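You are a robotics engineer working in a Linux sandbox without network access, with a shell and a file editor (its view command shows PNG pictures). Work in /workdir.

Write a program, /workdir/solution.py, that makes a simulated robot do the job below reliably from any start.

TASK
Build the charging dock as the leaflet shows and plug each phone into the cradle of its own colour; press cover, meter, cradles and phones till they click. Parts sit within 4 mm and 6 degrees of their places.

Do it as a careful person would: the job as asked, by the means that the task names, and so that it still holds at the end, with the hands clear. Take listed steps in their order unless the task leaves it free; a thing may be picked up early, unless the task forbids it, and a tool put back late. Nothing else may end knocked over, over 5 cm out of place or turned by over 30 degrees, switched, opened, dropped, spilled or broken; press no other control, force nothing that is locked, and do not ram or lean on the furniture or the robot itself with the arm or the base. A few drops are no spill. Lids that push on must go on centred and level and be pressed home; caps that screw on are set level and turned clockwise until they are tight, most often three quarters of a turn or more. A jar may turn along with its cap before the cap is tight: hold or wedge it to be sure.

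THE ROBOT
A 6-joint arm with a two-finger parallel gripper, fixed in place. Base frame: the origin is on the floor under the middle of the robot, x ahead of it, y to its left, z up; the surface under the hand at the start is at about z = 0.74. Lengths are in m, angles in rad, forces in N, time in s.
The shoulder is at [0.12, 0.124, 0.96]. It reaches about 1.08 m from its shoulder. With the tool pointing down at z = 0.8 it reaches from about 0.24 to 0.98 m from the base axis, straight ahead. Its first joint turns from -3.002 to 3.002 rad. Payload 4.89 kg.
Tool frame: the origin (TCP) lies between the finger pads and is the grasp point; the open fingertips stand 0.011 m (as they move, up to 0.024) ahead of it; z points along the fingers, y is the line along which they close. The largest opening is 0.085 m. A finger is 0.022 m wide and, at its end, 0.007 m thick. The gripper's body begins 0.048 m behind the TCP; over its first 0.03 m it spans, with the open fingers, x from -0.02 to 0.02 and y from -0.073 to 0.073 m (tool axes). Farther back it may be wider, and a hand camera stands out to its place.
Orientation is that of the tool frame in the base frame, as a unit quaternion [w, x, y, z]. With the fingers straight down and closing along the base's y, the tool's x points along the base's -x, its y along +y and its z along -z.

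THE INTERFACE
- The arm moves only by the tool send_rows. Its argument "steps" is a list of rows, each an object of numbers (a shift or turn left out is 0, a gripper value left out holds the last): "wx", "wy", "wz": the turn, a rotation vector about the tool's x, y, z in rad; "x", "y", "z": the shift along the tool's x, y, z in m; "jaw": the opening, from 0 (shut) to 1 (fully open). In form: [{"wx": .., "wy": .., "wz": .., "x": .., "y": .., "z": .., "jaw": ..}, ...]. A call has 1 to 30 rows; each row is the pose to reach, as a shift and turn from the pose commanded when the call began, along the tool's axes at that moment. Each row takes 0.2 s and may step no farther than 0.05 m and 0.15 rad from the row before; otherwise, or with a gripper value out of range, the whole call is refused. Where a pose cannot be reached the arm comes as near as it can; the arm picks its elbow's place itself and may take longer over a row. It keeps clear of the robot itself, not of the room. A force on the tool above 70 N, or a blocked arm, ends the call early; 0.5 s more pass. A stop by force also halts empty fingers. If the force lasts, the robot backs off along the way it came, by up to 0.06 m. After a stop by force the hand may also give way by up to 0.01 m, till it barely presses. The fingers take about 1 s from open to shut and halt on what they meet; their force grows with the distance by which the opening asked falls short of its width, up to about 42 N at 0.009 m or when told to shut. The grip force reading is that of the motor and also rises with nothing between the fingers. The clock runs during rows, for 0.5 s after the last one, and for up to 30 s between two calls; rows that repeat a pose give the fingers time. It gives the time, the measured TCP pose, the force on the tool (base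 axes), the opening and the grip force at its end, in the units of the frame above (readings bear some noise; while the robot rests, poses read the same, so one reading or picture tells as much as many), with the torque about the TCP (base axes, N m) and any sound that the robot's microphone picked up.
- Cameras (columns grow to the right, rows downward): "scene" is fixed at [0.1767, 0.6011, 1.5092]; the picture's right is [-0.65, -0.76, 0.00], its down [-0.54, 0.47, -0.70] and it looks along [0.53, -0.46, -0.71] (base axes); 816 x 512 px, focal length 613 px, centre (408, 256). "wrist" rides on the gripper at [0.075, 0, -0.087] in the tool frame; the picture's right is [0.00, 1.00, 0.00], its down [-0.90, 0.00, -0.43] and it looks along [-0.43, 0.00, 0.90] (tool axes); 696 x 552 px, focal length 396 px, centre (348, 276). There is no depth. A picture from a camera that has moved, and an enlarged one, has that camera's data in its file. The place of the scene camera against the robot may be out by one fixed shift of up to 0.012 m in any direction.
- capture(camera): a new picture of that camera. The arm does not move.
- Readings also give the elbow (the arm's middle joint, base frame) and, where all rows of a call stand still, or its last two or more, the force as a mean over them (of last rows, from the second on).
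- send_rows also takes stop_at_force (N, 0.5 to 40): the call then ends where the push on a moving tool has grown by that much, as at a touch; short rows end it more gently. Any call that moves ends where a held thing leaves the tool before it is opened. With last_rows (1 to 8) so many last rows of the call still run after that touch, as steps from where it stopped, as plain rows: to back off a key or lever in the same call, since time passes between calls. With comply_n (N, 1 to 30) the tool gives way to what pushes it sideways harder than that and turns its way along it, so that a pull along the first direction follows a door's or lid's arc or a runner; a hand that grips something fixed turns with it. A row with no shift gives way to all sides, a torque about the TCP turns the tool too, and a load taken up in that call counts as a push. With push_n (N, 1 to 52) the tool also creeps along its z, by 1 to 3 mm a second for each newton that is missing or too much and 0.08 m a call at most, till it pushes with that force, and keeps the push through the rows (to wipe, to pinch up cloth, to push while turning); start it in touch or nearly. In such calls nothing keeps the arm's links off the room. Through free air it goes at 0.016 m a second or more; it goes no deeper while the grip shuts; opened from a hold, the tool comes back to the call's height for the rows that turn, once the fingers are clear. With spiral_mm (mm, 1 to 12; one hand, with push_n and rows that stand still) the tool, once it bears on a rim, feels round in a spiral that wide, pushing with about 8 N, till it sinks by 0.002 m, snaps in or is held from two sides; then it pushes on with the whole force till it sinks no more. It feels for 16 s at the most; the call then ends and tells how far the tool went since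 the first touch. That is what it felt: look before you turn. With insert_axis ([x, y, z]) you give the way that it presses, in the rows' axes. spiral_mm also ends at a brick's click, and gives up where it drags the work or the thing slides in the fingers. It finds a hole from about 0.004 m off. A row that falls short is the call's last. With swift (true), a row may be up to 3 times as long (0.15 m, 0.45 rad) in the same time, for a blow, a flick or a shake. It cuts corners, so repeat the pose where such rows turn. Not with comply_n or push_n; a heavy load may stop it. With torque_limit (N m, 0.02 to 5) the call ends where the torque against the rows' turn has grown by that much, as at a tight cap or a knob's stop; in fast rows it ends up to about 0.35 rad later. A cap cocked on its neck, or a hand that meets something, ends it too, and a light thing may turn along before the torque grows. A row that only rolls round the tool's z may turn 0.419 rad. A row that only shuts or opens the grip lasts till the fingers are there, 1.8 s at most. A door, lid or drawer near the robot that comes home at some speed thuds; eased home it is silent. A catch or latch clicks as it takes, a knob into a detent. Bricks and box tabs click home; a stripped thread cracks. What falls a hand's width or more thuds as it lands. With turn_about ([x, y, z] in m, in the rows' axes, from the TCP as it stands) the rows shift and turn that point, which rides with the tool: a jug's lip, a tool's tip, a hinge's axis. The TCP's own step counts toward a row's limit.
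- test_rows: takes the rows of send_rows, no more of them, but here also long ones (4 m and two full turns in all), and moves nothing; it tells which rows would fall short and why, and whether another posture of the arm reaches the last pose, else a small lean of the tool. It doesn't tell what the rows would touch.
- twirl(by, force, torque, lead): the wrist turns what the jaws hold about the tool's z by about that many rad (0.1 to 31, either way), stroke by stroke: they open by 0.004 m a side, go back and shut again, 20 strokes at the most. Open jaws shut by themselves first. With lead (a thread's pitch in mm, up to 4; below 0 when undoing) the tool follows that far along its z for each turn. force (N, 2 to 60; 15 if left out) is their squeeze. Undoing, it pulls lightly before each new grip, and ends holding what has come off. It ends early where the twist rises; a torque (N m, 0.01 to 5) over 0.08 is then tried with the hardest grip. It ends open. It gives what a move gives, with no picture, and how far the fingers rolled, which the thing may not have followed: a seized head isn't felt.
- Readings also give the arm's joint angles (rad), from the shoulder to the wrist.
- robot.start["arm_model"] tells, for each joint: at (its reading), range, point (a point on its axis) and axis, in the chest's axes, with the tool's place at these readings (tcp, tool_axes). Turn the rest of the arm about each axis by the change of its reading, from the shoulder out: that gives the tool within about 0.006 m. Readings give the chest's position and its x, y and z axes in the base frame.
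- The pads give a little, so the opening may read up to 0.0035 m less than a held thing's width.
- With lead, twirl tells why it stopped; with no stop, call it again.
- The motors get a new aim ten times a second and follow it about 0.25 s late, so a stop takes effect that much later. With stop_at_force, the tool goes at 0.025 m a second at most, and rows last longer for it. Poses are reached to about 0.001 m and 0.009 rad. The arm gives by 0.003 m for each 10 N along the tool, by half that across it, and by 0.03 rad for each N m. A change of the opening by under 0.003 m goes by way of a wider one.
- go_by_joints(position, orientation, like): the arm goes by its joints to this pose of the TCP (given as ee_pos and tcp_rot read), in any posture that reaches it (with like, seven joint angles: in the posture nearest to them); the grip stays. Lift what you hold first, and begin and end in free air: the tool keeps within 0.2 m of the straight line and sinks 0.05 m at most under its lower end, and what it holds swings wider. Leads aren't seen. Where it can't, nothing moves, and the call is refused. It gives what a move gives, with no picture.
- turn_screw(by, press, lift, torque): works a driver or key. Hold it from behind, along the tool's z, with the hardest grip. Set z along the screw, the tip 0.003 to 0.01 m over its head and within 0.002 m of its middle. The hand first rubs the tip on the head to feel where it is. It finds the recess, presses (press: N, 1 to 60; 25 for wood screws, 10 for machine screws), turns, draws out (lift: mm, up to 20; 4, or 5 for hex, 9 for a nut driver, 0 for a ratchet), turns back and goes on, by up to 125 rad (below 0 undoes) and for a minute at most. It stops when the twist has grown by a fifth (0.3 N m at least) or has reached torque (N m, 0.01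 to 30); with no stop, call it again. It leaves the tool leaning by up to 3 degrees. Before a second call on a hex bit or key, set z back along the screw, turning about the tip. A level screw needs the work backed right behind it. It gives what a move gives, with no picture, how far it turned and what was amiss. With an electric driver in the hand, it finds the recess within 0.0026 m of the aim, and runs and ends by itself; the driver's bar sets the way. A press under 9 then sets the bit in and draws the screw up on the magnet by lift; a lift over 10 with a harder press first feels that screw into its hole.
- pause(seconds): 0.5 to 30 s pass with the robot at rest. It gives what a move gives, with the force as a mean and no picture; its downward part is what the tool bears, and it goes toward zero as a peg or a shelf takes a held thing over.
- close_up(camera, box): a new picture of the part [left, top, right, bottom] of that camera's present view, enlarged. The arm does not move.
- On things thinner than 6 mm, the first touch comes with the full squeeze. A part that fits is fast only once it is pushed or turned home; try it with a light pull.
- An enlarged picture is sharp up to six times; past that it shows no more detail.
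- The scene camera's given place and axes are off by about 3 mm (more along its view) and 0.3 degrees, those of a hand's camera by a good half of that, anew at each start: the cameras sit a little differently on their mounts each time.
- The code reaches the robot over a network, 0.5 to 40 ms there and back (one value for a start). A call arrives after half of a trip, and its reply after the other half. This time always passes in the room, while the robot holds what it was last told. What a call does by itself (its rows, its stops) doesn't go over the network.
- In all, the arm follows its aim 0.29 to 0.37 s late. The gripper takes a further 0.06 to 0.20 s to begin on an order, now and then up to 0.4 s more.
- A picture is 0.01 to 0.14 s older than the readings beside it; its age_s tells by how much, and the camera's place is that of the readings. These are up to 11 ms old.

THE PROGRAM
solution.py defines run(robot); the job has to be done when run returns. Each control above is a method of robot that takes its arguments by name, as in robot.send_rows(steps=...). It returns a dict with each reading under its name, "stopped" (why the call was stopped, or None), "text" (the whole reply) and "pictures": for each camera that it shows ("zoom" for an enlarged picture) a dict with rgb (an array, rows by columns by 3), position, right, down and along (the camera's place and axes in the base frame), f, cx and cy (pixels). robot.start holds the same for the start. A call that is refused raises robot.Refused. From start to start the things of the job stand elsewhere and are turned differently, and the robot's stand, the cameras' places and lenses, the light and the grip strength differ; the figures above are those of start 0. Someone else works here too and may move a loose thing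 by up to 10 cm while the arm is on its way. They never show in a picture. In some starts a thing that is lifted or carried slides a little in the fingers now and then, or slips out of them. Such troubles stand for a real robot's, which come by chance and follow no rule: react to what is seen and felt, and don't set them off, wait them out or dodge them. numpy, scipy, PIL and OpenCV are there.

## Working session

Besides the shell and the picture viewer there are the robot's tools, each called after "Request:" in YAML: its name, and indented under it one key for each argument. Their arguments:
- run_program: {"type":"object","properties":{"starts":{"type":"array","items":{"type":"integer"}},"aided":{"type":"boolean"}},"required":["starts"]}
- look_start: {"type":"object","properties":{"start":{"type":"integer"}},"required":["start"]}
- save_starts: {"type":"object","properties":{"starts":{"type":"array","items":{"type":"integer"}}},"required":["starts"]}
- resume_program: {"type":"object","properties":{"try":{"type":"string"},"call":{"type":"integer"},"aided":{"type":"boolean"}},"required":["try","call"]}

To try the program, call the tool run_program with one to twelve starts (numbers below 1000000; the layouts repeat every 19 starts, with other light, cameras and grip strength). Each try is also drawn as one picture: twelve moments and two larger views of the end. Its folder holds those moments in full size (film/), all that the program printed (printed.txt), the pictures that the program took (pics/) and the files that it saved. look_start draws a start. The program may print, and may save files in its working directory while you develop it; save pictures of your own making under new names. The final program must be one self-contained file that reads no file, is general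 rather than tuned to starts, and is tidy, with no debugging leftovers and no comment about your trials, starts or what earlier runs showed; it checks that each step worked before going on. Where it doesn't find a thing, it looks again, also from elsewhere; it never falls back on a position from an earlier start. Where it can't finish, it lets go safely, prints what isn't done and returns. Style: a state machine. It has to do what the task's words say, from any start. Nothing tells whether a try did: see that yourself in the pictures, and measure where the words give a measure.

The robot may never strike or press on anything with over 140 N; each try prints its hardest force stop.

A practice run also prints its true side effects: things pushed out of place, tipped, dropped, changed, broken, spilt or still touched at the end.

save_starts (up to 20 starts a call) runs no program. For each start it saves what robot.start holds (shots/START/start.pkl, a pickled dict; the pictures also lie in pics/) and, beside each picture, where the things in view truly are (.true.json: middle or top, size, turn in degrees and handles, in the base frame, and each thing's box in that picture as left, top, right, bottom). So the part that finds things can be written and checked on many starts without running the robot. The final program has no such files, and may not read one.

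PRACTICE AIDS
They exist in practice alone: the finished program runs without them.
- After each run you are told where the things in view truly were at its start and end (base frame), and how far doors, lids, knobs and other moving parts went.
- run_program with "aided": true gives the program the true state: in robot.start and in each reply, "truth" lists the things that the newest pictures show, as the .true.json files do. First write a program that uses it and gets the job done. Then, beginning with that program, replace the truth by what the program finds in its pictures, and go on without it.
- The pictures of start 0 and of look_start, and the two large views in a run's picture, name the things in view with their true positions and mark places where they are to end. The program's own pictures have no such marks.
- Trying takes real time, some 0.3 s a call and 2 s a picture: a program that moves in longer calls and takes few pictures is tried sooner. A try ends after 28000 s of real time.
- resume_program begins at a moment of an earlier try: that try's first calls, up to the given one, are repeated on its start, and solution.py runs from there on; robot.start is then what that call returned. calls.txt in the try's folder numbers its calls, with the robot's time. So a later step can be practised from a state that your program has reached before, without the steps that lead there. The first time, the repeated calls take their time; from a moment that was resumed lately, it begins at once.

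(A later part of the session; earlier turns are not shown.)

```bash
cd /workdir; grep -v "^\[.*\(CARRY\|GRASP\|RELEASE\|INSERT\|PRESS\|CHECK\|ALIGN\)" runs/019_start5/printed.txt | cut -c1-110 | head -215
```

```text
[0 t=0] SURVEY 
[10 t=14] CALIBRATE 
   calib 5 [ 0.7  1.  -2.1 -1.  -0.7  0.8] 0.99 [  590.2    95.1   763.7     0.8     1.1 -1572.6]
[20 t=49] LOCATE power module
    fit m001 d= power module [ 0.2 -0.4 -0.9 -1.   0.  -4.2] merit 0.99 sup 1.00 seen 0.67
    grip w 40 yaw -11 roll -0.00 pitch -0.00 at [715.3  31.  770.2]
      grip 39.9 F 39 [-0.1 -0.1  0.1]
    fit m002 d= power module [ 0.8 -0.1 -0.1  5.9  0.3 -4.9] merit 0.89 sup 0.94 seen 0.63
    fit m003 d= dock [ 0.  -0.   0.1  0.5  0.2  0.2] merit 0.85 sup 1.00 seen 0.51
      cmd 13.0 [ 0.5 -0.1 14.4  1.9  2.6  2.8] F [-0.6  0.5 -0.2]
      cmd 5.5 [-0.3  0.4  6.7  1.9  2.6  2.8] F [-0.4 -1.1 -1.5]
      cmd 0.5 [0.1 0.3 1.5 1.9 2.6 2.8] F [ 0.9 -0.3 -1.2]
      cmd -1.0 [-0.   0.5  0.3  3.9  0.6  2.8] F [-0.5 -1.4  3.1]
      cmd -2.5 [-0.   0.5  0.3  5.9  0.6  2.8] F [-0.7 -2.9  5.2]
      cmd -2.5 [-0.   0.5  0.3  3.9  0.6  2.8] F [-0.4 -0.   0. ]
    fit m004 d= dock [ 0.2  0.  -0.  -0.  -0.1  0.6] merit 0.81 sup 0.97 seen 0.46
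    fit m005 d= power module [ 0.3  0.5  0.3  0.7 -2.1  2. ] merit 0.99 sup 1.00 seen 0.59
[37 t=75] LOCATE cover
    fit m006 d= cover [ 0.5  0.2 -0.6  0.6 -0.1  4.9] merit 0.97 sup 0.98 seen 0.75
    grip w 48 yaw -159 roll 0.00 pitch -0.00 at [758.5 -43.1 769.7]
      grip 48.2 F 39 [-0.1 -0.  -0.1]
    fit m007 d= cover [ 0.2  0.5 -0.3 11.5 -1.5 -3.2] merit 0.77 sup 0.83 seen 0.75
    fit m008 d= dock [-0.2  0.   0.1  0.1  0.1 -0.1] merit 0.82 sup 0.96 seen 0.49
      cmd 21.0 [ 0.3  0.2 19.8 -2.3 -0.4 -1.1] F [ 0.2  0.9 -0.6]
      cmd 13.5 [ 0.6  0.3 13.6 -2.3 -0.4 -1.1] F [0.1 0.  0.7]
      cmd 8.5 [-0.8  0.1  7.8 -2.3 -2.4 -1.1] F [-0.6 -0.2 -0.2]
      cmd 3.5 [-0.  -0.4  3.7 -2.3 -0.4 -1.1] F [-1.1  0.  -0.4]
      cmd 0.5 [ 0.1 -0.4  0.8 -2.3 -0.4 -1.1] F [-0.6 -0.4  0.5]
      >> ['heard: snap']
      cmd -1.0 [ 0.1 -0.4 -0.1  1.7 -2.4 -3.1] F [-0.5 -1.7  3.8]
      cmd -1.0 [ 0.1  0.5 -1.2  1.7 -2.4 -3.1] F [ 0.1 -0.2  0.7]
    fit m009 d= dock [-0.1 -0.2 -0.   0.4 -0.1 -2. ] merit 0.83 sup 0.99 seen 0.40
    fit m010 d= cover [-0.2 -0.8 -0.2  6.3  0.1 -2.5] merit 0.98 sup 1.00 seen 0.75
[55 t=102] LOCATE meter
    fit m011 d= meter [-0.7 -0.2 -1.1  0.6  0.1 -7.5] merit 0.95 sup 0.97 seen 0.78
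    grip w 30 yaw 60 roll 0.00 pitch -0.00 at [788.4 176.7 757.5]
      grip 29.8 F 40 [0.1 0.1 0.2]
    fit m012 d= meter [-0.3  0.9 -0.9  1.7  1.  -2.1] merit 0.61 sup 0.62 seen 0.72
    fit m013 d= dock [ 0.1 -0.   0.1  0.   0.   0.5] merit 0.84 sup 0.99 seen 0.50
      cmd 10.5 [-1.  -0.7 10.9  2.  -1.1 -6. ] F [ 0.2  0.3 -0.8]
      cmd 3.0 [-0.3  0.1  4.1  0.  -1.1 -4. ] F [ 0.7 -1.4  2.8]
      cmd 0.5 [-0.4  0.1  1.4  2.  -1.1 -4. ] F [-0.5 -0.1  1.4]
      >> ['heard: snap']
      cmd -1.0 [-0.4  0.2  1.2  2.  -1.1 -6. ] F [ 0.5 -0.3  3.2]
      cmd -1.0 [-0.1 -0.1  0.4  2.   0.9  2. ] F [ 0.1 -0.1  0.2]
    fit m014 d= dock [ 0.   0.1 -0.1  0.1 -0.  -0.1] merit 0.84 sup 0.99 seen 0.50
    fit m015 d= meter [ 0.  -0.2  0.9  1.4 -0.4 -2.3] merit 0.88 sup 0.89 seen 0.72
[71 t=121] LOCATE purple cradle
    fit m016 d= purple cradle [-0.4  0.8 -0.8 -0.2  0.1 -3.3] merit 0.92 sup 0.93 seen 0.69
    grip w 22 yaw -10 roll 0.00 pitch -0.00 at [726.3 246.6 769.8]
      grip 22.1 F 40 [ 0.1  0.1 -0. ]
    fit m017 d= purple cradle [ 0.1  0.1  0.1  0.7 -0.4 -6.2] merit 0.84 sup 0.92 seen 0.67
    fit m018 d= dock [ 0.1 -0.5  0.1 -0.5 -0.2 -0.4] merit 0.84 sup 0.97 seen 0.56
      cmd 9.0 [ 1.1 -0.4  9.  -2.4 -2.8  0.6] F [-0.3  0.5  0.6]
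      cmd 1.5 [-0.4 -0.1  1.2 -0.4 -2.8  0.6] F [0.9 0.5 2.6]
      cmd 0.5 [-0.4 -0.2  1.1 -2.4 -2.8  0.6] F [-0.  -0.2  2.2]
      >> ['heard: snap']
      cmd -1.0 [-0.5 -0.2  0.4 -0.4 -0.8 -1.4] F [ 0.3 -0.4  2.7]
      cmd -1.0 [-0.2 -0.  -1.7 -0.4 -0.8 -1.4] F [ 0.3 -0.1  1.1]
    fit m019 d= dock [-0.2 -0.1  0.1 -0.2 -0.1 -1.8] merit 0.84 sup 0.98 seen 0.60
    fit m020 d= purple cradle [ 0.3  0.1 -0.   0.8  0.3  0.1] merit 0.95 sup 0.96 seen 0.66
[87 t=140] LOCATE blue cradle
    fit m021 d= blue cradle [-0.2  0.8 -0.1 -0.3 -0.  -0.3] merit 0.99 sup 1.00 seen 0.69
    grip w 22 yaw 48 roll 0.00 pitch -0.00 at [441.9  -8.9 767.2]
      grip 22.2 F 40 [-0.1 -0.1  0.2]
    fit m022 d= blue cradle [ 0.3 -0.1  0.4 -3.8 -1.6 -1.5] merit 0.86 sup 0.94 seen 0.69
    fit m023 d= dock [ 0.2 -0.   0.1  0.3 -0.2 -0.1] merit 0.94 sup 0.96 seen 0.62
      cmd 9.0 [ 1.5 -1.3  9.2  1.2  1.3 -2.6] F [ 0.5  0.  -1.1]
      cmd 1.5 [ 0.7 -0.7  4.1  3.2  3.3 -2.6] F [-2.6 -0.3  4.8]
      cmd 9.0 [ 0.8 -1.   8.8  1.2  1.3 -2.6] F [-0.2 -0.2  0.3]
      cmd 1.5 [ 0.4 -0.7  3.8  3.2  1.3 -2.6] F [0.4 2.2 4.7]
      cmd 0.5 [-0.2 -0.4  1.2  3.2  1.3 -0.6] F [ 1.   4.3 -0. ]
      >> ['heard: snap']
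      cmd -1.0 [-0.2 -0.1 -0.4  3.2  1.3 -2.6] F [-0.7  0.6  2.1]
      cmd -1.0 [-0.2 -0.  -1.4  3.2  1.3 -2.6] F [-0.1  0.2  0.2]
    fit m024 d= dock [-0.2 -0.4  0.1  0.4 -0.2 -0.9] merit 0.92 sup 0.95 seen 0.65
    fit m025 d= blue cradle [ 0.3  0.3  0.   1.4  0.1 -1.8] merit 0.96 sup 0.97 seen 0.66
[105 t=161] LOCATE green cradle
    fit m026 d= green cradle [-0.6  0.2 -0.8 -0.5  0.   0.2] merit 0.98 sup 0.99 seen 0.69
    grip w 22 yaw -66 roll 0.00 pitch 0.00 at [705.4 144.4 769.5]
      grip 22.0 F 40 [-0.2  0.1  0.4]
    fit m027 d= green cradle [ 0.1 -0.2  0.3 -0.7  0.4 -2.7] merit 0.82 sup 0.96 seen 0.66
    fit m028 d= dock [-0.   0.1 -0.1 -0.2 -0.1  0.5] merit 0.90 sup 0.92 seen 0.49
      cmd 9.0 [-2.4 -1.5  9.5  3.6  0.5  1.7] F [-0.2 -1.3  0. ]
      cmd 1.5 [-0.6 -0.9  3.9  1.6  0.4 -0.3] F [ 1.1 -0.8  6.9]
      cmd 0.5 [-0.2 -0.4  0.9  3.6 -1.6 -0.3] F [0.9 0.9 1. ]
      cmd -1.0 [-0.2 -0.1  0.8  1.6 -3.6 -0.3] F [ 2.2 -1.1  2.4]
      >> ['heard: snap']
      cmd -2.5 [-0.1 -0.3 -0.2  1.6 -1.6  1.7] F [ 1.9 -1.9  6.5]
      cmd -2.5 [ 0.  -0.3 -0.2  1.6 -1.6  1.7] F [0.2 0.1 0. ]
    fit m029 d= dock [-0.  -0.4 -0.1 -0.1 -0.2  1.9] merit 0.91 sup 0.94 seen 0.52
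    fit m030 d= green cradle [ 0.1  0.5 -0.1  2.7 -0.8  2.1] merit 0.99 sup 1.00 seen 0.66
[122 t=181] LOCATE yellow cradle
    fit m031 d= yellow cradle [ 0.2  0.9 -0.4 -0.3  0.   1.9] merit 0.99 sup 1.00 seen 0.69
    grip w 22 yaw 14 roll 0.00 pitch -0.00 at [758.5 416.6 769.7]
      grip 22.1 F 40 [ 0.  -0.2  0. ]
    fit m032 d= yellow cradle [ 2.3  0.1  0.   1.8 -0.3 -1.1] merit 0.85 sup 0.93 seen 0.68
    fit m033 d= dock [-0.1  0.2  0.   0.3  0.1 -0.2] merit 0.90 sup 0.92 seen 0.42
      cmd 9.0 [-0.8  0.1  7.7 -3.9  1.   0.3] F [-0.5 -0.6  0.5]
      cmd 1.5 [-0.5  0.1  3.7 -1.9  1.   0.3] F [ 0.3 -1.7  6.4]
      cmd 0.5 [-0.2  0.2  3.5  2.1  1.   2.3] F [ 1.1 -2.9  9.5]
      >> ['heard: snap']
      cmd -1.0 [ 0.1 -0.3 -0.2 -5.9 -1.   0.3] F [ 2.7 -2.3  4.6]
      cmd -1.0 [ 0.  -0.2 -0.3 -3.9  1.   0.3] F [0.2 0.  0.1]
    fit m034 d= dock [-0.  -0.3  0.1  0.5 -0.1 -0.1] merit 0.91 sup 0.94 seen 0.47
    fit m035 d= yellow cradle [0.1 0.3 0.2 5.  0.2 1.2] merit 0.90 sup 0.91 seen 0.66
[138 t=203] LOCATE red cradle
    fit m036 d= red cradle [-1.1  0.3 -1.   0.5  0.   0.3] merit 0.99 sup 1.00 seen 0.69
    grip w 22 yaw -43 roll -0.00 pitch 0.00 at [391.7 157.1 767.3]
      grip 22.0 F 39 [ 0.1 -0.3  0.1]
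    fit m037 d= red cradle [-1.4  0.1  0.4 -2.   1.  -4.6] merit 0.82 sup 0.97 seen 0.66
    fit m038 d= dock [ 0.1  0.  -0.   0.5  0.1  0. ] merit 0.81 sup 0.94 seen 0.35
      cmd 9.0 [ 1.4 -1.6  8.4  1.6 -0.9 -2.5] F [ 0.1  0.6 -0.2]
      cmd 1.5 [ 0.6 -0.4  1.5  1.6  1.1 -2.5] F [-0.7  0.6  0.7]
      cmd 0.5 [ 0.6 -0.4  1.3  1.6  1.1 -2.5] F [-0.2  0.2 -0.9]
      cmd -1.0 [ 0.4 -0.2  0.8  1.6  1.1 -2.5] F [0.1 0.  3. ]
      >> ['heard: snap']
      cmd -2.5 [ 0.1 -0.5 -0.2  1.6  1.1 -0.5] F [-4.9  0.2  4.9]
      cmd -2.5 [-0.  -0.5 -0.1  1.6  1.1 -0.5] F [-0.1  0.1  0.1]
    fit m039 d= dock [-0.  -0.4  0.1  0.1  0.   1.5] merit 0.78 sup 0.90 seen 0.35
    fit m040 d= red cradle [0.  0.6 0.2 3.4 0.7 0. ] merit 0.94 sup 0.95 seen 0.66
[155 t=223] LOCATE divider 1
    fit m041 d= divider 1 [ -3.1  -0.2  -0.9  -0.6 -36.3   1.9] merit 0.97 sup 0.99 seen 0.46
    grip w 70 yaw 21 roll -0.00 pitch -0.04 at [ 594.4 -213.9  826.4]
      grip 69.8 F 39 [0.1 0.3 0.2]
    fit m042 d= divider 1 [ 1.1 -1.6 -0.3 -4.7  3.8 -3.8] merit 0.97 sup 0.99 seen 0.57
    fit m043 d= dock [-0.   0.7 -0.   0.2  0.1  0.6] merit 0.82 sup 0.96 seen 0.27
      cmd 17.0 [ 0.2 -1.4 16.5  0.1  4.4 -3.4] F [ 1.2 -0.5  0.1]
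      cmd 9.5 [ 0.3  0.1  9.1 -1.3  3.  -6.2] F [ 0.3 -0.7  0.4]
      cmd 4.5 [0.4 0.1 4.2 0.1 1.5 3.7] F [ 0.5 -0.8 -0.8]
      cmd 0.5 [ 0.5 -0.1  0.3 -1.3  2.9  3.7] F [-0.4  0.1 -0.5]
      cmd -1.0 [ 0.5 -0.  -0.4 -1.3  2.9  2.3] F [0.2 1.2 0.6]
      cmd -2.5 [ 0.4 -0.2 -0.5 -2.7  1.5  2.3] F [1.  1.1 4. ]
      cmd -4.0 [ 0.5 -0.2 -0.7 -7.   2.9  3.7] F [-0.7 -0.4  6.3]
      cmd -4.0 [ 0.5 -0.2 -0.6 -7.   2.9  3.7] F [-0.3  0.1 -0. ]
    fit m044 d= dock [ 0.1 -0.2  0.2  0.5 -0.2 -0.8] merit 0.76 sup 0.90 seen 0.34
    fit m045 d= divider 1 [ 2.  -0.2  0.2 -3.8  9.3  6. ] merit 0.96 sup 0.98 seen 0.47
[174 t=248] LOCATE divider 2
    fit m046 d= divider 2 [ 2.2 -1.  -0.1 -1.3 18.9  5.5] merit 0.98 sup 1.00 seen 0.46
    grip w 70 yaw 22 roll -0.00 pitch 0.02 at [ 629.4 -201.1  827.2]
      grip 69.9 F 39 [0.2 0.  0.1]
    fit m047 d= divider 2 [ 0.7 -0.8 -0.9  1.3 22.8  1.7] merit 0.87 sup 0.89 seen 0.61
    fit m048 d= dock [-0.   0.1 -0.1 -0.2 -0.   0.6] merit 0.79 sup 0.91 seen 0.28
      cmd 17.0 [ 0.6 -0.6 17.9 -4.   3.   3.9] F [-0.8  0.1 -0.2]
      cmd 9.5 [-0.3  0.4 11.4 -1.2  3.   3.9] F [-0.   0.4  0.4]
      cmd 4.5 [ 0.6 -0.6  6.1 -4.   3.   3.9] F [0.1 0.3 0.8]
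      cmd 0.5 [ 0.6 -0.3  1.4 -4.   3.   3.9] F [ 0.4 -0.4 -0.3]
      cmd -1.0 [ 0.6 -0.4 -0.7 -4.   3.   3.9] F [-0.9  0.1 -0. ]
      cmd -2.5 [ 0.1  0.2 -0.7 -2.6 -1.3  3.9] F [1.8 0.1 5.9]
      cmd -2.5 [ 0.1  0.1 -0.8 -4.  -2.7  3.9] F [-0.  -0.2  0.2]
    fit m049 d= dock [-0.  -0.2  0.   0.4 -0.2 -0.7] merit 0.78 sup 0.90 seen 0.34
    fit m050 d= divider 2 [-0.1  0.3 -0.6 -3.1 -1.5  3.9] merit 0.97 sup 0.99 seen 0.47
[192 t=274] LOCATE divider 3
    fit m051 d= divider 3 [ 2.  -0.6 -0.2 -0.8 17.8  6.4] merit 0.98 sup 1.00 seen 0.46
    grip w 70 yaw 22 roll -0.00 pitch 0.02 at [ 659.  -189.1  827.3]
      grip 69.9 F 39 [-0.   0.   0.2]
    fit m052 d= divider 3 [ 0.7  0.  -1.2  0.1 18.9 -0.9] merit 0.82 sup 0.84 seen 0.61
    fit m053 d= dock [-0.3 -0.2  0.1 -0.2 -0.3  0.3] merit 0.78 sup 0.91 seen 0.31
      cmd 17.0 [-0.4  0.7 16.4  1.3  5.4  5.4] F [-0.  -0.  -0.6]
      cmd 9.5 [ 0.5  0.   8.4 -0.1  3.9  2.6] F [ 1.2  0.6 -0. ]
      cmd 4.5 [ 0.5  0.   4.4 -0.1  3.9  2.6] F [ 0.9 -0.2 -0.8]
      cmd 0.5 [0.3 0.2 0.1 1.3 5.4 4. ] F [1.1 0.6 0.3]
      cmd -1.0 [ 0.1 -0.6 -0.8  1.3  2.5  2.6] F [0.4 1.2 0.3]
      cmd -2.5 [ 0.2 -0.5 -1.1 -1.5  2.5  2.6] F [-0.1 -0.7  4.4]
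      cmd -2.5 [ 0.3 -0.5 -1.  -2.9  1.1  2.5] F [0.1 0.2 0.1]
    fit m054 d= dock [ 0.1  0.2 -0.1  0.4 -0.1  0.2] merit 0.88 sup 0.92 seen 0.33
    fit m055 d= divider 3 [-0.1 -0.1 -0.8 -3.2 -4.8  1.1] merit 0.98 sup 1.00 seen 0.46
[210 t=300] LOCATE divider 4
    fit m056 d= divider 4 [ 1.9 -0.3 -0.2 -0.7 15.1  5.8] merit 0.98 sup 1.00 seen 0.46
    grip w 70 yaw 22 roll -0.00 pitch 0.01 at [ 688.5 -177.2  827.4]
      grip 70.1 F 38 [-0.   0.3  1.7]
    fit m057 d= divider 4 [ 0.9 -0.5 -1.3  1.3 22.1 -0.8] merit 0.78 sup 0.79 seen 0.61
    fit m058 d= dock [ 0.4 -0.  -0.   0.3 -0.1  0.3] merit 0.78 sup 0.91 seen 0.22
      cmd 17.0 [ 2.4 -0.  16.8  0.8 -1.5 -1.4] F [ 0.3 -0.6  0.1]
      cmd 9.5 [ 2.5  0.5 12.9 -0.6 -2.9 -1.4] F [-0.5 -0.6  6. ]
      cmd 17.0 [ 1.6  0.2 17.4  0.8 -1.5 -1.4] F [-0.5  0.1  0.2]
      cmd 9.5 [ 1.   0.8 12.1 -2.   1.4 -1.4] F [-2.5  0.5  2.6]
      cmd 4.5 [-0.3 -0.4  5.2 -2.   1.4 -1.4] F [-1.4 -0.4 -0.3]
      cmd 0.5 [-0.3  0.   1.4  0.8 -1.5 -1.4] F [-0.9 -0.4 -0.5]
      cmd -1.0 [-0.3 -0.1 -0.6 -2.   4.2 -1.4] F [-3.8 -0.2  0. ]
      cmd -2.5 [-0.4  0.  -1.  -2.   7.  -1.4] F [-4.9 -1.9  4.2]
      cmd -4.0 [-0.3  0.1 -1.  -3.5  2.8 -1.3] F [-2.8 -4.   8.2]
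      cmd -4.0 [-0.4  0.2 -0.9 -3.5  5.6 -1.3] F [ 0.  -0.   0.1]
    fit m059 d= dock [ 0.1 -0.2 -0.1 -0.1  0.1 -0. ] merit 0.81 sup 0.86 seen 0.29
    fit m060 d= divider 4 [-0.2 -0.4 -0.9  0.7 -1.8  0.5] merit 0.95 sup 0.97 seen 0.46
[231 t=328] LOCATE divider 5
    fit m061 d= divider 5 [ -3.1   0.1  -0.9  -0.3 -39.6   7.3] merit 0.98 sup 1.00 seen 0.46
    grip w 70 yaw 22 roll -0.00 pitch -0.04 at [ 713.5 -167.   826.7]
      grip 70.3 F 39 [0.1 0.8 0.2]
    fit m062 d= divider 5 [ 1.3 -2.  -1.6  0.1 25.  -5.9] merit 0.96 sup 0.98 seen 0.61
    fit m063 d= dock [-0.3  0.1  0.  -0.3  0.6  0.6] merit 0.80 sup 0.92 seen 0.20
      cmd 17.0 [ 0.5 -0.5 17.5  2.3 -0.4  4.7] F [-0.7  0.1 -0.1]
      cmd 9.5 [ 1.2 -0.9 10.5  2.3 -0.4  1.9] F [-1.2 -0.4  0.2]
      cmd 4.5 [ 0.5 -0.5  5.2  2.3 -0.4  4.7] F [ 0.2 -1.1 -0.3]
      cmd 0.5 [ 0.4 -0.5  0.9  2.3 -0.4  1.9] F [-0.1  0.7  0.5]
      cmd -1.0 [ 0.2 -0.5 -0.2  2.3 -0.4  4.7] F [-1.   1.  -0.2]
      cmd -2.5 [ 0.1 -0.4 -2.1  2.3 -0.4  4.7] F [ 0.1 -0.5  1.6]
      cmd -4.0 [ 0.1 -0.5 -2.2 -0.5 -0.5  4.7] F [ 0.4 -0.3  5.5]
      cmd -4.0 [ 0.1 -0.4 -2.1  2.3 -0.4  4.7] F [-0.1  0.3  0.3]
    fit m064 d= dock [ 0.4 -0.1 -0.3 -0.   0.1 -0.8] merit 0.77 sup 0.90 seen 0.20
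    fit m065 d= divider 5 [ -2.1   0.3  -1.6   1.4 -18.1   3.3] merit 0.97 sup 0.98 seen 0.45
[250 t=352] LOCATE divider 6
    fit m066 d= divider 6 [ -3.2  -0.6  -1.1   0.3 -43.4   0.7] merit 0.98 sup 1.00 seen 0.46
    grip w 70 yaw 21 roll -0.00 pitch -0.05 at [ 743.5 -156.1  826.6]
      grip 70.1 F 38 [-0.1  0.3  0.2]
    fit m067 d= divider 6 [ 0.6 -0.6 -0.4  0.5  8.4  0.9] merit 0.84 sup 0.86 seen 0.61
    fit m068 d= dock [-0.3  0.  -0.  -0.4  0.8  0.3] merit 0.81 sup 0.95 seen 0.19
      cmd 17.0 [ 0.5 -1.4 17.8 -0.7  3.  -0.8] F [ 0.2  1.  -0.7]
      cmd 9.5 [-0.1 -0.8 11.4 -2.1  4.4 -0.8] F [-0.5 -0.3  4.4]
      cmd 4.5 [-0.3 -0.7  4.9 -0.7  3.  -0.8] F [-1.2  0.1 -0.2]
      cmd 0.5 [-0.5 -0.3  1.5 -2.1 10.1 -0.8] F [-3.6 -0.7  1.5]
      cmd -1.0 [-0.2  0.3  0.1 -2.1  7.3 -0.8] F [-2.7 -0.9  0.9]
      cmd -2.5 [-0.3  0.3 -0.7 -0.7  8.7 -0.8] F [-3.2 -0.5  3. ]
      cmd -4.0 [-0.1  0.2 -0.7 -2.1  7.3 -0.8] F [-2.4 -0.1  4. ]
      cmd -4.0 [-0.3  0.3 -0.7 -2.1 10.1 -0.8] F [-0.2 -0.4  0.2]
```

```bash
cd /workdir/dev; ls; wc -l src/*.py dbg.py; cat mk.sh; cat dbg.py
```

```text
col.py
core.py
data.py
dbg.py
exp1.py
exp2.py
exp3.py
exp4.py
exp5.py
exp6.py
exp7.py
expbase.py
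fitlib.py
geo.py
geo2.py
gr.py
grip.pkl
leaf.py
mk.sh
mont.py
mot.py
src
t_find.py
t_ph.py
t_plan.py
t_tones.py
views0.pkl
  106 src/10_geometry.py
  200 src/20_shapes.py
  249 src/30_vision.py
  151 src/40_arm.py
  249 src/50_bench.py
  297 src/60_job.py
   68 dbg.py
 1320 total
cd /workdir/dev; cat src/*.py > core.py; cat core.py dbg.py "$@" > ../solution.py; python -m py_compile ../solution.py

import pickle,time as _time,os
np.set_printoptions(suppress=True,linewidth=170,precision=1)
STD={'stopped','time','ee_pos','tcp_rot','wrist_force','torque','grip_width','gripper_force','joint angles','elbow',"joints allow a turn about the tool's z of",'chest position','chest axes','text','pictures','truth','mean force'}
_read=Arm.read
G={'t':0,'n':0,'pic':0,'job':None,'state':''}
def _rd(s,o):
    _read(s,o); s.reply=o; G['t']=o['time']; G['n']+=1
    ex=[l for l in o['text'].split('\n') if l.split(':')[0] not in STD]
    ex=[l[:150] for l in ex]
    if ex: print('      >>',ex)
Arm.read=_rd
def tw(T): return twist(T)*1000
def draw(view,edges,frame,bl,name):
    im=np.clip(view.rgb,0,255).astype(np.uint8).copy()
    for u in view.outline(edges,frame,bl)[1]: cv2.circle(im,(int(u[0]*16),int(u[1]*16)),14,(255,0,255),-1,cv2.LINE_AA,4)
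    cv2.imwrite(name,im[...,::-1],[cv2.IMWRITE_JPEG_QUALITY,88])
_look=Arm.look
def _lk(s,points=None):
    G['n']+=1; return _look(s,points)
Arm.look=_lk
_fit=fit_edges
def fit_edges(views,edges,guess,slack,blinds=(),mount_slack=0.0):
    f=_fit(views,edges,guess,slack,blinds,mount_slack); G['last']=(edges,blinds)
    if mount_slack: print('   calib',len(views),tw(f.mount),'%.2f'%f.support,tw(f.frame))
    return f
_measure=Bench.measure
def _ms(s,thing,views,guess,slack,blinds=()):
    f,m=_measure(s,thing,views,guess,slack,blinds)
    if G['state'] not in('SURVEY','CALIBRATE','SEARCH'):
        G['pic']+=1; name='m%03d_%s_%s.jpg'%(G['pic'],G['state'],thing.name.replace(' ',''))
        print('    fit %s d='%name[:4],thing.name,tw(inverse(guess)@f.frame),'merit %.2f sup %.2f seen %.2f'%(m,f.support,f.seen))
        draw(views[0],G['last'][0],f.frame,G['last'][1],name)
    return f,m
Bench.measure=_ms
_search=Bench.search
def _se(s,thing,views):
    r=_search(s,thing,views)
    if not r or G['state']=='SEARCH': print('    search',thing.name,r,thing.frame[:3,3]*1000 if r else '')
    return r
Bench.search=_se
_send=Arm.send
def _sd(s,poses,opening=None,**k):
    r=_send(s,poses,opening,**k); j=G['job']
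    if G['state'] in('INSERT','PRESS','RELEASE') and j.holding:
        foot=pose((0,0,-j.part.kind.height)); P=j.bench.place_of(j.part)
        e=tw(inverse(P@foot)@s.tool@j.grip.hold@foot@inverse(j.flip)); c=tw(inverse(P@foot)@s.aim@j.grip.hold@foot)
        print('      cmd %.1f'%c[2],e,'F',s.force@P[:3,:3])
    if G['state']=='MEND': print('      mend',s.tool[:3,3]*1000,s.force)
    if G['state']=='GRASP' and opening==0: print('      grip %.1f F %.0f'%(s.opening*1000,s.reply['gripper_force']),s.force)
    return r
Arm.send=_sd
def _wrap(st):
    name=st.name.lower(); f=getattr(Job,name)
    def g(s):
        G['state']=st.name; G['job']=s
        if st.name not in('CHOOSE',): print('[%d t=%.0f] %s %s'%(G['n']-1,G['t'],st.name,s.part.name if s.part and st.name=='LOCATE' else ''))
        if st.name=='LOCATE':
            r=s.arm.robot; s.arm.robot=None; v=s.views; s.views=[]; rp=s.arm.reply; s.arm.reply=None
            def plain(t): return (t.holder.name if t.holder else None,t.local)
            pickle.dump(dict(things={t.name:plain(t) for t in s.bench.things},table=s.bench.table,mount=s.arm.mount,white=s.arm.white,off=s.arm.camera_offsets,sounds=dict(s.arm.sounds),aim=s.arm.aim,done=[p.name for p in s.done]),open('state%d.pkl'%(G['n']-1),'wb'))
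            s.arm.robot=r; s.views=v; s.arm.reply=rp
        r=f(s)
        if st.name=='LOCATE' and s.grip: y,l=split_turn(s.grip.tool_to_pick(s.part.frame)); print('    grip w %.0f yaw %.0f roll %.2f pitch %.2f at'%(s.grip.width*1000,y/DEG,l[0],l[1]),s.part.frame[:3,3]*1000)
        return r
    setattr(Job,name,g)
for _s in State:
    if _s.name!='DONE': _wrap(_s)
```

```bash
cd /workdir/dev; cat src/10_geometry.py src/20_shapes.py
```

```text
"""Builds the charging dock and plugs in the phones.

Every part is found with the wrist camera, gripped, measured again in the hand,
lined up over its seat, felt in and pressed home.  Lengths are in metres.
"""
import itertools
import math
from collections import Counter
from dataclasses import dataclass, field
from enum import Enum, auto
from functools import cached_property, lru_cache

import cv2
import numpy as np
from scipy.ndimage import gaussian_filter1d, uniform_filter1d
from scipy.optimize import linear_sum_assignment
from scipy.spatial.transform import Rotation

MM = 1e-3
DEG = math.pi / 180
UP = np.array([0.0, 0.0, 1.0])
HALF_TURN = np.diag([-1.0, -1.0, 1.0, 1.0])


# ---------------------------------------------------------------- geometry

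def pose(shift=(0, 0, 0), turn=(0, 0, 0)):
    """A 4x4 pose from a shift and a rotation vector."""
    T = np.eye(4)
    T[:3, :3] = cv2.Rodrigues(np.array(turn, float))[0]
    T[:3, 3] = shift
    return T


def upright(x, y, z, yaw):
    return pose((x, y, z), (0, 0, yaw))


def inverse(T):
    out = np.eye(4)
    out[:3, :3] = T[:3, :3].T
    out[:3, 3] = -T[:3, :3].T @ T[:3, 3]
    return out


def apply(T, points):
    return np.asarray(points, float) @ T[:3, :3].T + T[:3, 3]


def shifted(T, shift):
    """The pose moved along the base axes."""
    out = T.copy()
    out[:3, 3] += shift
    return out


def rotvec(T):
    return Rotation.from_matrix(T[:3, :3]).as_rotvec()


def twist(T):
    return np.concatenate([T[:3, 3], rotvec(T)])


def yaw_of(T):
    return math.atan2(T[1, 0], T[0, 0])


def wrap(angle):
    return (angle + math.pi) % (2 * math.pi) - math.pi


def unit(v):
    return v / np.linalg.norm(v, axis=-1, keepdims=True)


class Box:
    """An oriented box, given by a frame and two opposite corners in it."""

    def __init__(self, frame, low, high):
        low, high = np.array(low, float), np.array(high, float)
        self.frame = frame @ pose((low + high) / 2)
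        self.back = inverse(self.frame)
        self.half = np.abs(high - low) / 2

    def local(self, points):
        """The points in the box's axes, one row for each axis."""
        return self.back[:3, :3] @ np.reshape(points, (-1, 3)).T + self.back[:3, 3:]

    def distance(self, points):
        beyond = np.abs(self.local(points)) - self.half[:, None]
        return np.linalg.norm(np.maximum(beyond, 0), axis=0) + np.minimum(beyond.max(0), 0)

    def hides(self, eye, points):
        """Which of the points lie behind the box as seen from the eye."""
        start = self.local(eye)
        ray = self.local(points) - start + 1e-12
        a, b = (-self.half[:, None] - start) / ray, (self.half[:, None] - start) / ray
        enter, leave = np.minimum(a, b).max(0), np.maximum(a, b).min(0)
        return ((enter < leave) & (enter < 0.995) & (leave > 0)).reshape(points.shape[:-1])

    def surface(self, spacing):
        axes = [np.linspace(-h, h, max(2, math.ceil(2 * h / spacing) + 1)) for h in self.half]
        grid = np.stack(np.meshgrid(*axes), -1).reshape(-1, 3)
        return apply(self.frame, grid[(np.abs(grid) > self.half - 1e-9).any(1)])



# ---------------------------------------------------------------- the parts

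@dataclass
class Edges:
    """Points on the straight edges of a thing, with the two faces that meet at each and the number of its line."""
    points: np.ndarray
    tangents: np.ndarray
    faces: np.ndarray
    line: np.ndarray

    @classmethod
    def of(cls, *groups):
        """From groups of lines, each given as its two ends (mm) and the normals of its faces."""
        rows = []
        for k, (a, b, faces) in enumerate(itertools.chain(*groups)):
            span = np.subtract(b, a)
            count = int(np.clip(np.linalg.norm(span) / 3, 3, 20))
            rows += [(point * MM, unit(span), faces, k) for point in np.linspace(a, b, count)]
        return cls(*map(np.array, zip(*rows)))

    def joined(self, other, frame):
        """These edges together with those of a thing that stands at frame."""
        turn = frame[:3, :3].T
        moved = (apply(frame, other.points), other.tangents @ turn, other.faces @ turn, other.line + self.line[-1] + 1)
        return Edges(*map(np.concatenate, zip((self.points, self.tangents, self.faces, self.line), moved)))


def rectangle(x, y, width, length, z=0.0, trim=1.0, on_sides=False):
    """The four sides of a level rectangle (mm), on a top face or at the foot of the walls."""
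    lines = []
    for sign in (1, -1):
        u, v = width / 2, length / 2
        for a, b, wall in (((x - u + trim, y + sign * v, z), (x + u - trim, y + sign * v, z), (0, sign, 0)),
                           ((x + sign * u, y - v + trim, z), (x + sign * u, y + v - trim, z), (sign, 0, 0))):
            lines.append((a, b, (wall, wall) if on_sides else (UP, UP)))
    return lines


def block(width, length, height, trim):
    return rectangle(0, 0, width, length, 0, trim) + rectangle(0, 0, width, length, -height, trim, True)


def plate(thickness, width, height, trim):
    """The edges of an upright plate with rounded corners (mm)."""
    lines = []
    for side in (1, -1):
        x, v, face = side * thickness / 2, width / 2, (side, 0, 0)
        lines.append(((x, trim - v, 0), (x, v - trim, 0), (face, UP)))
        lines.append(((x, trim - v, -height), (x, v - trim, -height), (face, face)))
        for end in (1, -1):
            lines.append(((x, end * v, -trim), (x, end * v, trim - height), (face, (0, end, 0))))
    return lines


class Marks:
    """Points (mm) of a thing that show a tone, or must not, while one face looks at the camera and another doesn't."""

    def __init__(self, tone, points, face=UP, averted=(0, 0, 0), wanted=True):
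        self.tone, self.wanted = tone, wanted
        self.points = np.array(points, float) * MM
        self.face, self.averted = (np.broadcast_to(np.array(n, float), self.points.shape) for n in (face, averted))


def dots(xs, ys, zs=(0,)):
    return list(itertools.product(xs, ys, zs))


def halo(tone, size, gap):
    """Marks just outside a block's silhouette, where its own tone must have ended."""
    half, axes, rows = np.array(size) / 2, np.eye(3), []
    for i, j, k in itertools.permutations(range(3)):
        for a, b in itertools.product((1, -1), repeat=2):
            for share in np.linspace(-0.6, 0.6, 1 + math.ceil(size[k] / 50)):
                edge = (a * axes[i] + b * axes[j] + share * axes[k] - UP) * half
                rows.append((edge + gap * (0.5 * a * axes[i] + b * axes[j]), a * axes[i], b * axes[j]))
    return Marks(tone, *zip(*rows), wanted=False)


@dataclass(eq=False)
class Kind:
    """A kind of thing.  Its frame lies in the middle of its top face; its front is at -y."""
    size: np.ndarray
    edges: Edges
    marks: list
    symmetric: bool = False
    grip_depth: float = 0.0
    sink: float = 0.0
    clicks: bool = False
    least_merit: float = 0.6

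    @property
    def height(self):
        return self.size[2]

    def box(self, frame, margin=0.0):
        u, v = self.size[:2] / 2 + margin
        return Box(frame, (-u, -v, -self.height), (u, v, margin))


def mm(*lengths):
    return np.array(lengths) * MM


OWN = None
COLOURS = ("purple", "blue", "green", "yellow", "red")
BAY_X = [49 - 42 * i for i in range(5)]
SLOT_X = [70 - 42 * i for i in range(6)]
MODULE_X = 118
TAB_Y = -50.5

DOCK = Kind(
    mm(305, 116, 22),
    Edges.of(rectangle(0, 0, 305, 116, trim=9), rectangle(MODULE_X, 0, 41, 57),
             *[rectangle(x, 0, 22.8, 84.8) for x in BAY_X],
             *[rectangle(x, TAB_Y, 22, 9, 0.45) for x in BAY_X],
             *[rectangle(x, 0, 4.9, 70.9) for x in SLOT_X]),
    [Marks(colour, dots((x, x - 6, x + 6), [TAB_Y])) for colour, x in zip(COLOURS, BAY_X)])
MODULE = Kind(
    mm(40, 56, 28),
    Edges.of(rectangle(0, 0, 40, 56, -0.7, 4), rectangle(0, 0, 40, 56, -27.3, 4, True),
             rectangle(0, -16.1, 28.9, 9.4, 0.1)),
    [Marks("yellow", dots((0, -6, 6, -11, 11), (-16, -14, -18))),
     Marks("pale", dots((-16, -8, 0, 8, 16), (-7, 24)) + dots((-17, 17), (3, 13))),
     Marks("yellow", dots((-18, 18), [-16]) + dots((-10, 0, 10), (-25, -8)), wanted=False)],
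    grip_depth=13 * MM, sink=10 * MM)
COVER = Kind(
    mm(48, 64, 28),
    Edges.of(block(48, 64, 28, 6), rectangle(0, 0, 31, 45), rectangle(0, -27.2, 30, 5, 0.6)),
    [Marks("orange", dots((0, -6, 6, -12, 12), [-27.2])),
     Marks("pale", dots((-20, 20), (-18, -6, 6, 18)) + dots((-12, 0, 12), [27])),
     Marks("orange", dots((-20, 20), [-25]) + dots((-10, 0, 10), (-36, -18)), wanted=False)],
    grip_depth=18 * MM, sink=18 * MM, clicks=True)
METER = Kind(
    mm(30, 44, 16),
    Edges.of(rectangle(0, 0, 29.8, 43.4, -0.7, 4), rectangle(0, 0, 29.8, 43.4, -15.3, 4, True),
             rectangle(0, 6.15, 23.7, 22, 0.3), rectangle(0, 10.85, 19.6, 4.3, 0.3), rectangle(0, 1.7, 19.6, 4.4, 0.3)),
    [Marks("red", dots((0, -1.5, 1.5), [-12.7]) + dots([0], (-11.2, -14.2))),
     Marks("red", dots((-8, 8), (-17, -9)) + dots([0], (-21, -5)), wanted=False),
     Marks("pale", dots((-8, 0, 8), (-2, 6.3, 14.5)))],
    grip_depth=6.5 * MM, sink=7.5 * MM, clicks=True)
CRADLE = Kind(
    mm(22, 84, 28),
    Edges.of(block(22, 84, 28, 3), rectangle(0, 0, 10, 73.6)),
    [Marks(OWN, dots((8, -8), (0, -19, 19, -38, 38))), halo(OWN, (22, 84, 28), 5)],
    symmetric=True, grip_depth=15 * MM, sink=6 * MM, clicks=True)
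DIVIDER = Kind(
    mm(4, 70, 80),
    Edges.of(plate(4, 70, 80, 9)),
    [Marks("pale", dots([0], (0, -12, 12, -24, 24), [-1]))],
    symmetric=True, grip_depth=26 * MM, sink=14 * MM)
PHONE = Kind(
    mm(8.4, 72, 148),
    Edges.of(plate(7, 72, 148, 11)),
    [Marks(OWN, dots([0], (0, -12, 12, -24, 24), [-1])),
     Marks(OWN, dots([4], (10, 18, 26), (-12, -20, -28)), face=(1, 0, 0)),
     Marks(OWN, dots([-4], (-10, -18, -26), (-12, -20, -28)), face=(-1, 0, 0), wanted=False)],
    grip_depth=30 * MM, sink=20 * MM, clicks=True)


def rack(length, width, height):
    rim = dots(np.linspace(-0.46, 0.46, 9) * length, (4 - width / 2, width / 2 - 4))
    ends = dots((5 - length / 2, length / 2 - 5), np.linspace(-0.3, 0.3, 4) * width)
    marks = [Marks("olive", rim + ends), halo("olive", (length, width, height), 5)]
    return Kind(mm(length, width, height), Edges.of(block(length, width, height, 10)), marks, symmetric=True)


DIVIDER_RACK = rack(188.5, 88.4, 22)
DIVIDER_SLOTS = [pose(mm(32 * (i - 2.5), 0, 63)) for i in range(6)]
PHONE_RACK = rack(210, 94, 35)
PHONE_SLOTS = [pose(mm(40 * (i - 2), 0, 119)) for i in range(5)]


class LeaningBoard(Kind):
    """The leaflet's board.  Its frame lies over its foot, as high as its top; it leans toward +x."""
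    LEAN = 30 * DEG

    @classmethod
    def spot(cls, right, up):
        """A point of the sheet (mm), counted from the middle of its lower edge."""
        return up * math.sin(cls.LEAN), -right, (up - 333) * math.cos(cls.LEAN)

    def box(self, frame, margin=0.0):
        sheet = frame @ pose((0, 0, -self.height), (0, self.LEAN, 0))
        return Box(sheet, (-margin, -0.212 - margin, 0), (0.015, 0.212 + margin, 0.335))


def leaflet():
    spot, faces = LeaningBoard.spot, (UP, UP)
    rows = [(-201, 201, 7), (-201, 201, 95), (-201, 201, 183), (79, 190, 25), (79, 190, 71)]
    columns = [(-201.5, 8, 182), (-67.2, 8, 182), (67.2, 8, 182), (201.5, 8, 182), (74, 30, 66), (195, 30, 66)]
    edges = Edges.of([(spot(a, up), spot(b, up), faces) for a, b, up in rows],
                     [(spot(right, a), spot(right, b), faces) for right, a, b in columns])
    bars = [Marks(colour, [spot(88 + 17.5 * i, up) for up in (48, 39, 57)]) for i, colour in enumerate(COLOURS[:0:-1])]
    paper = Marks("pale", [spot(right, up) for right in (-190, -75, -60, 60, 190) for up in (16, 81)])
    return LeaningBoard(mm(167, 420, 288), edges, [*bars, paper], least_merit=0.4)


BOARD = leaflet()
```

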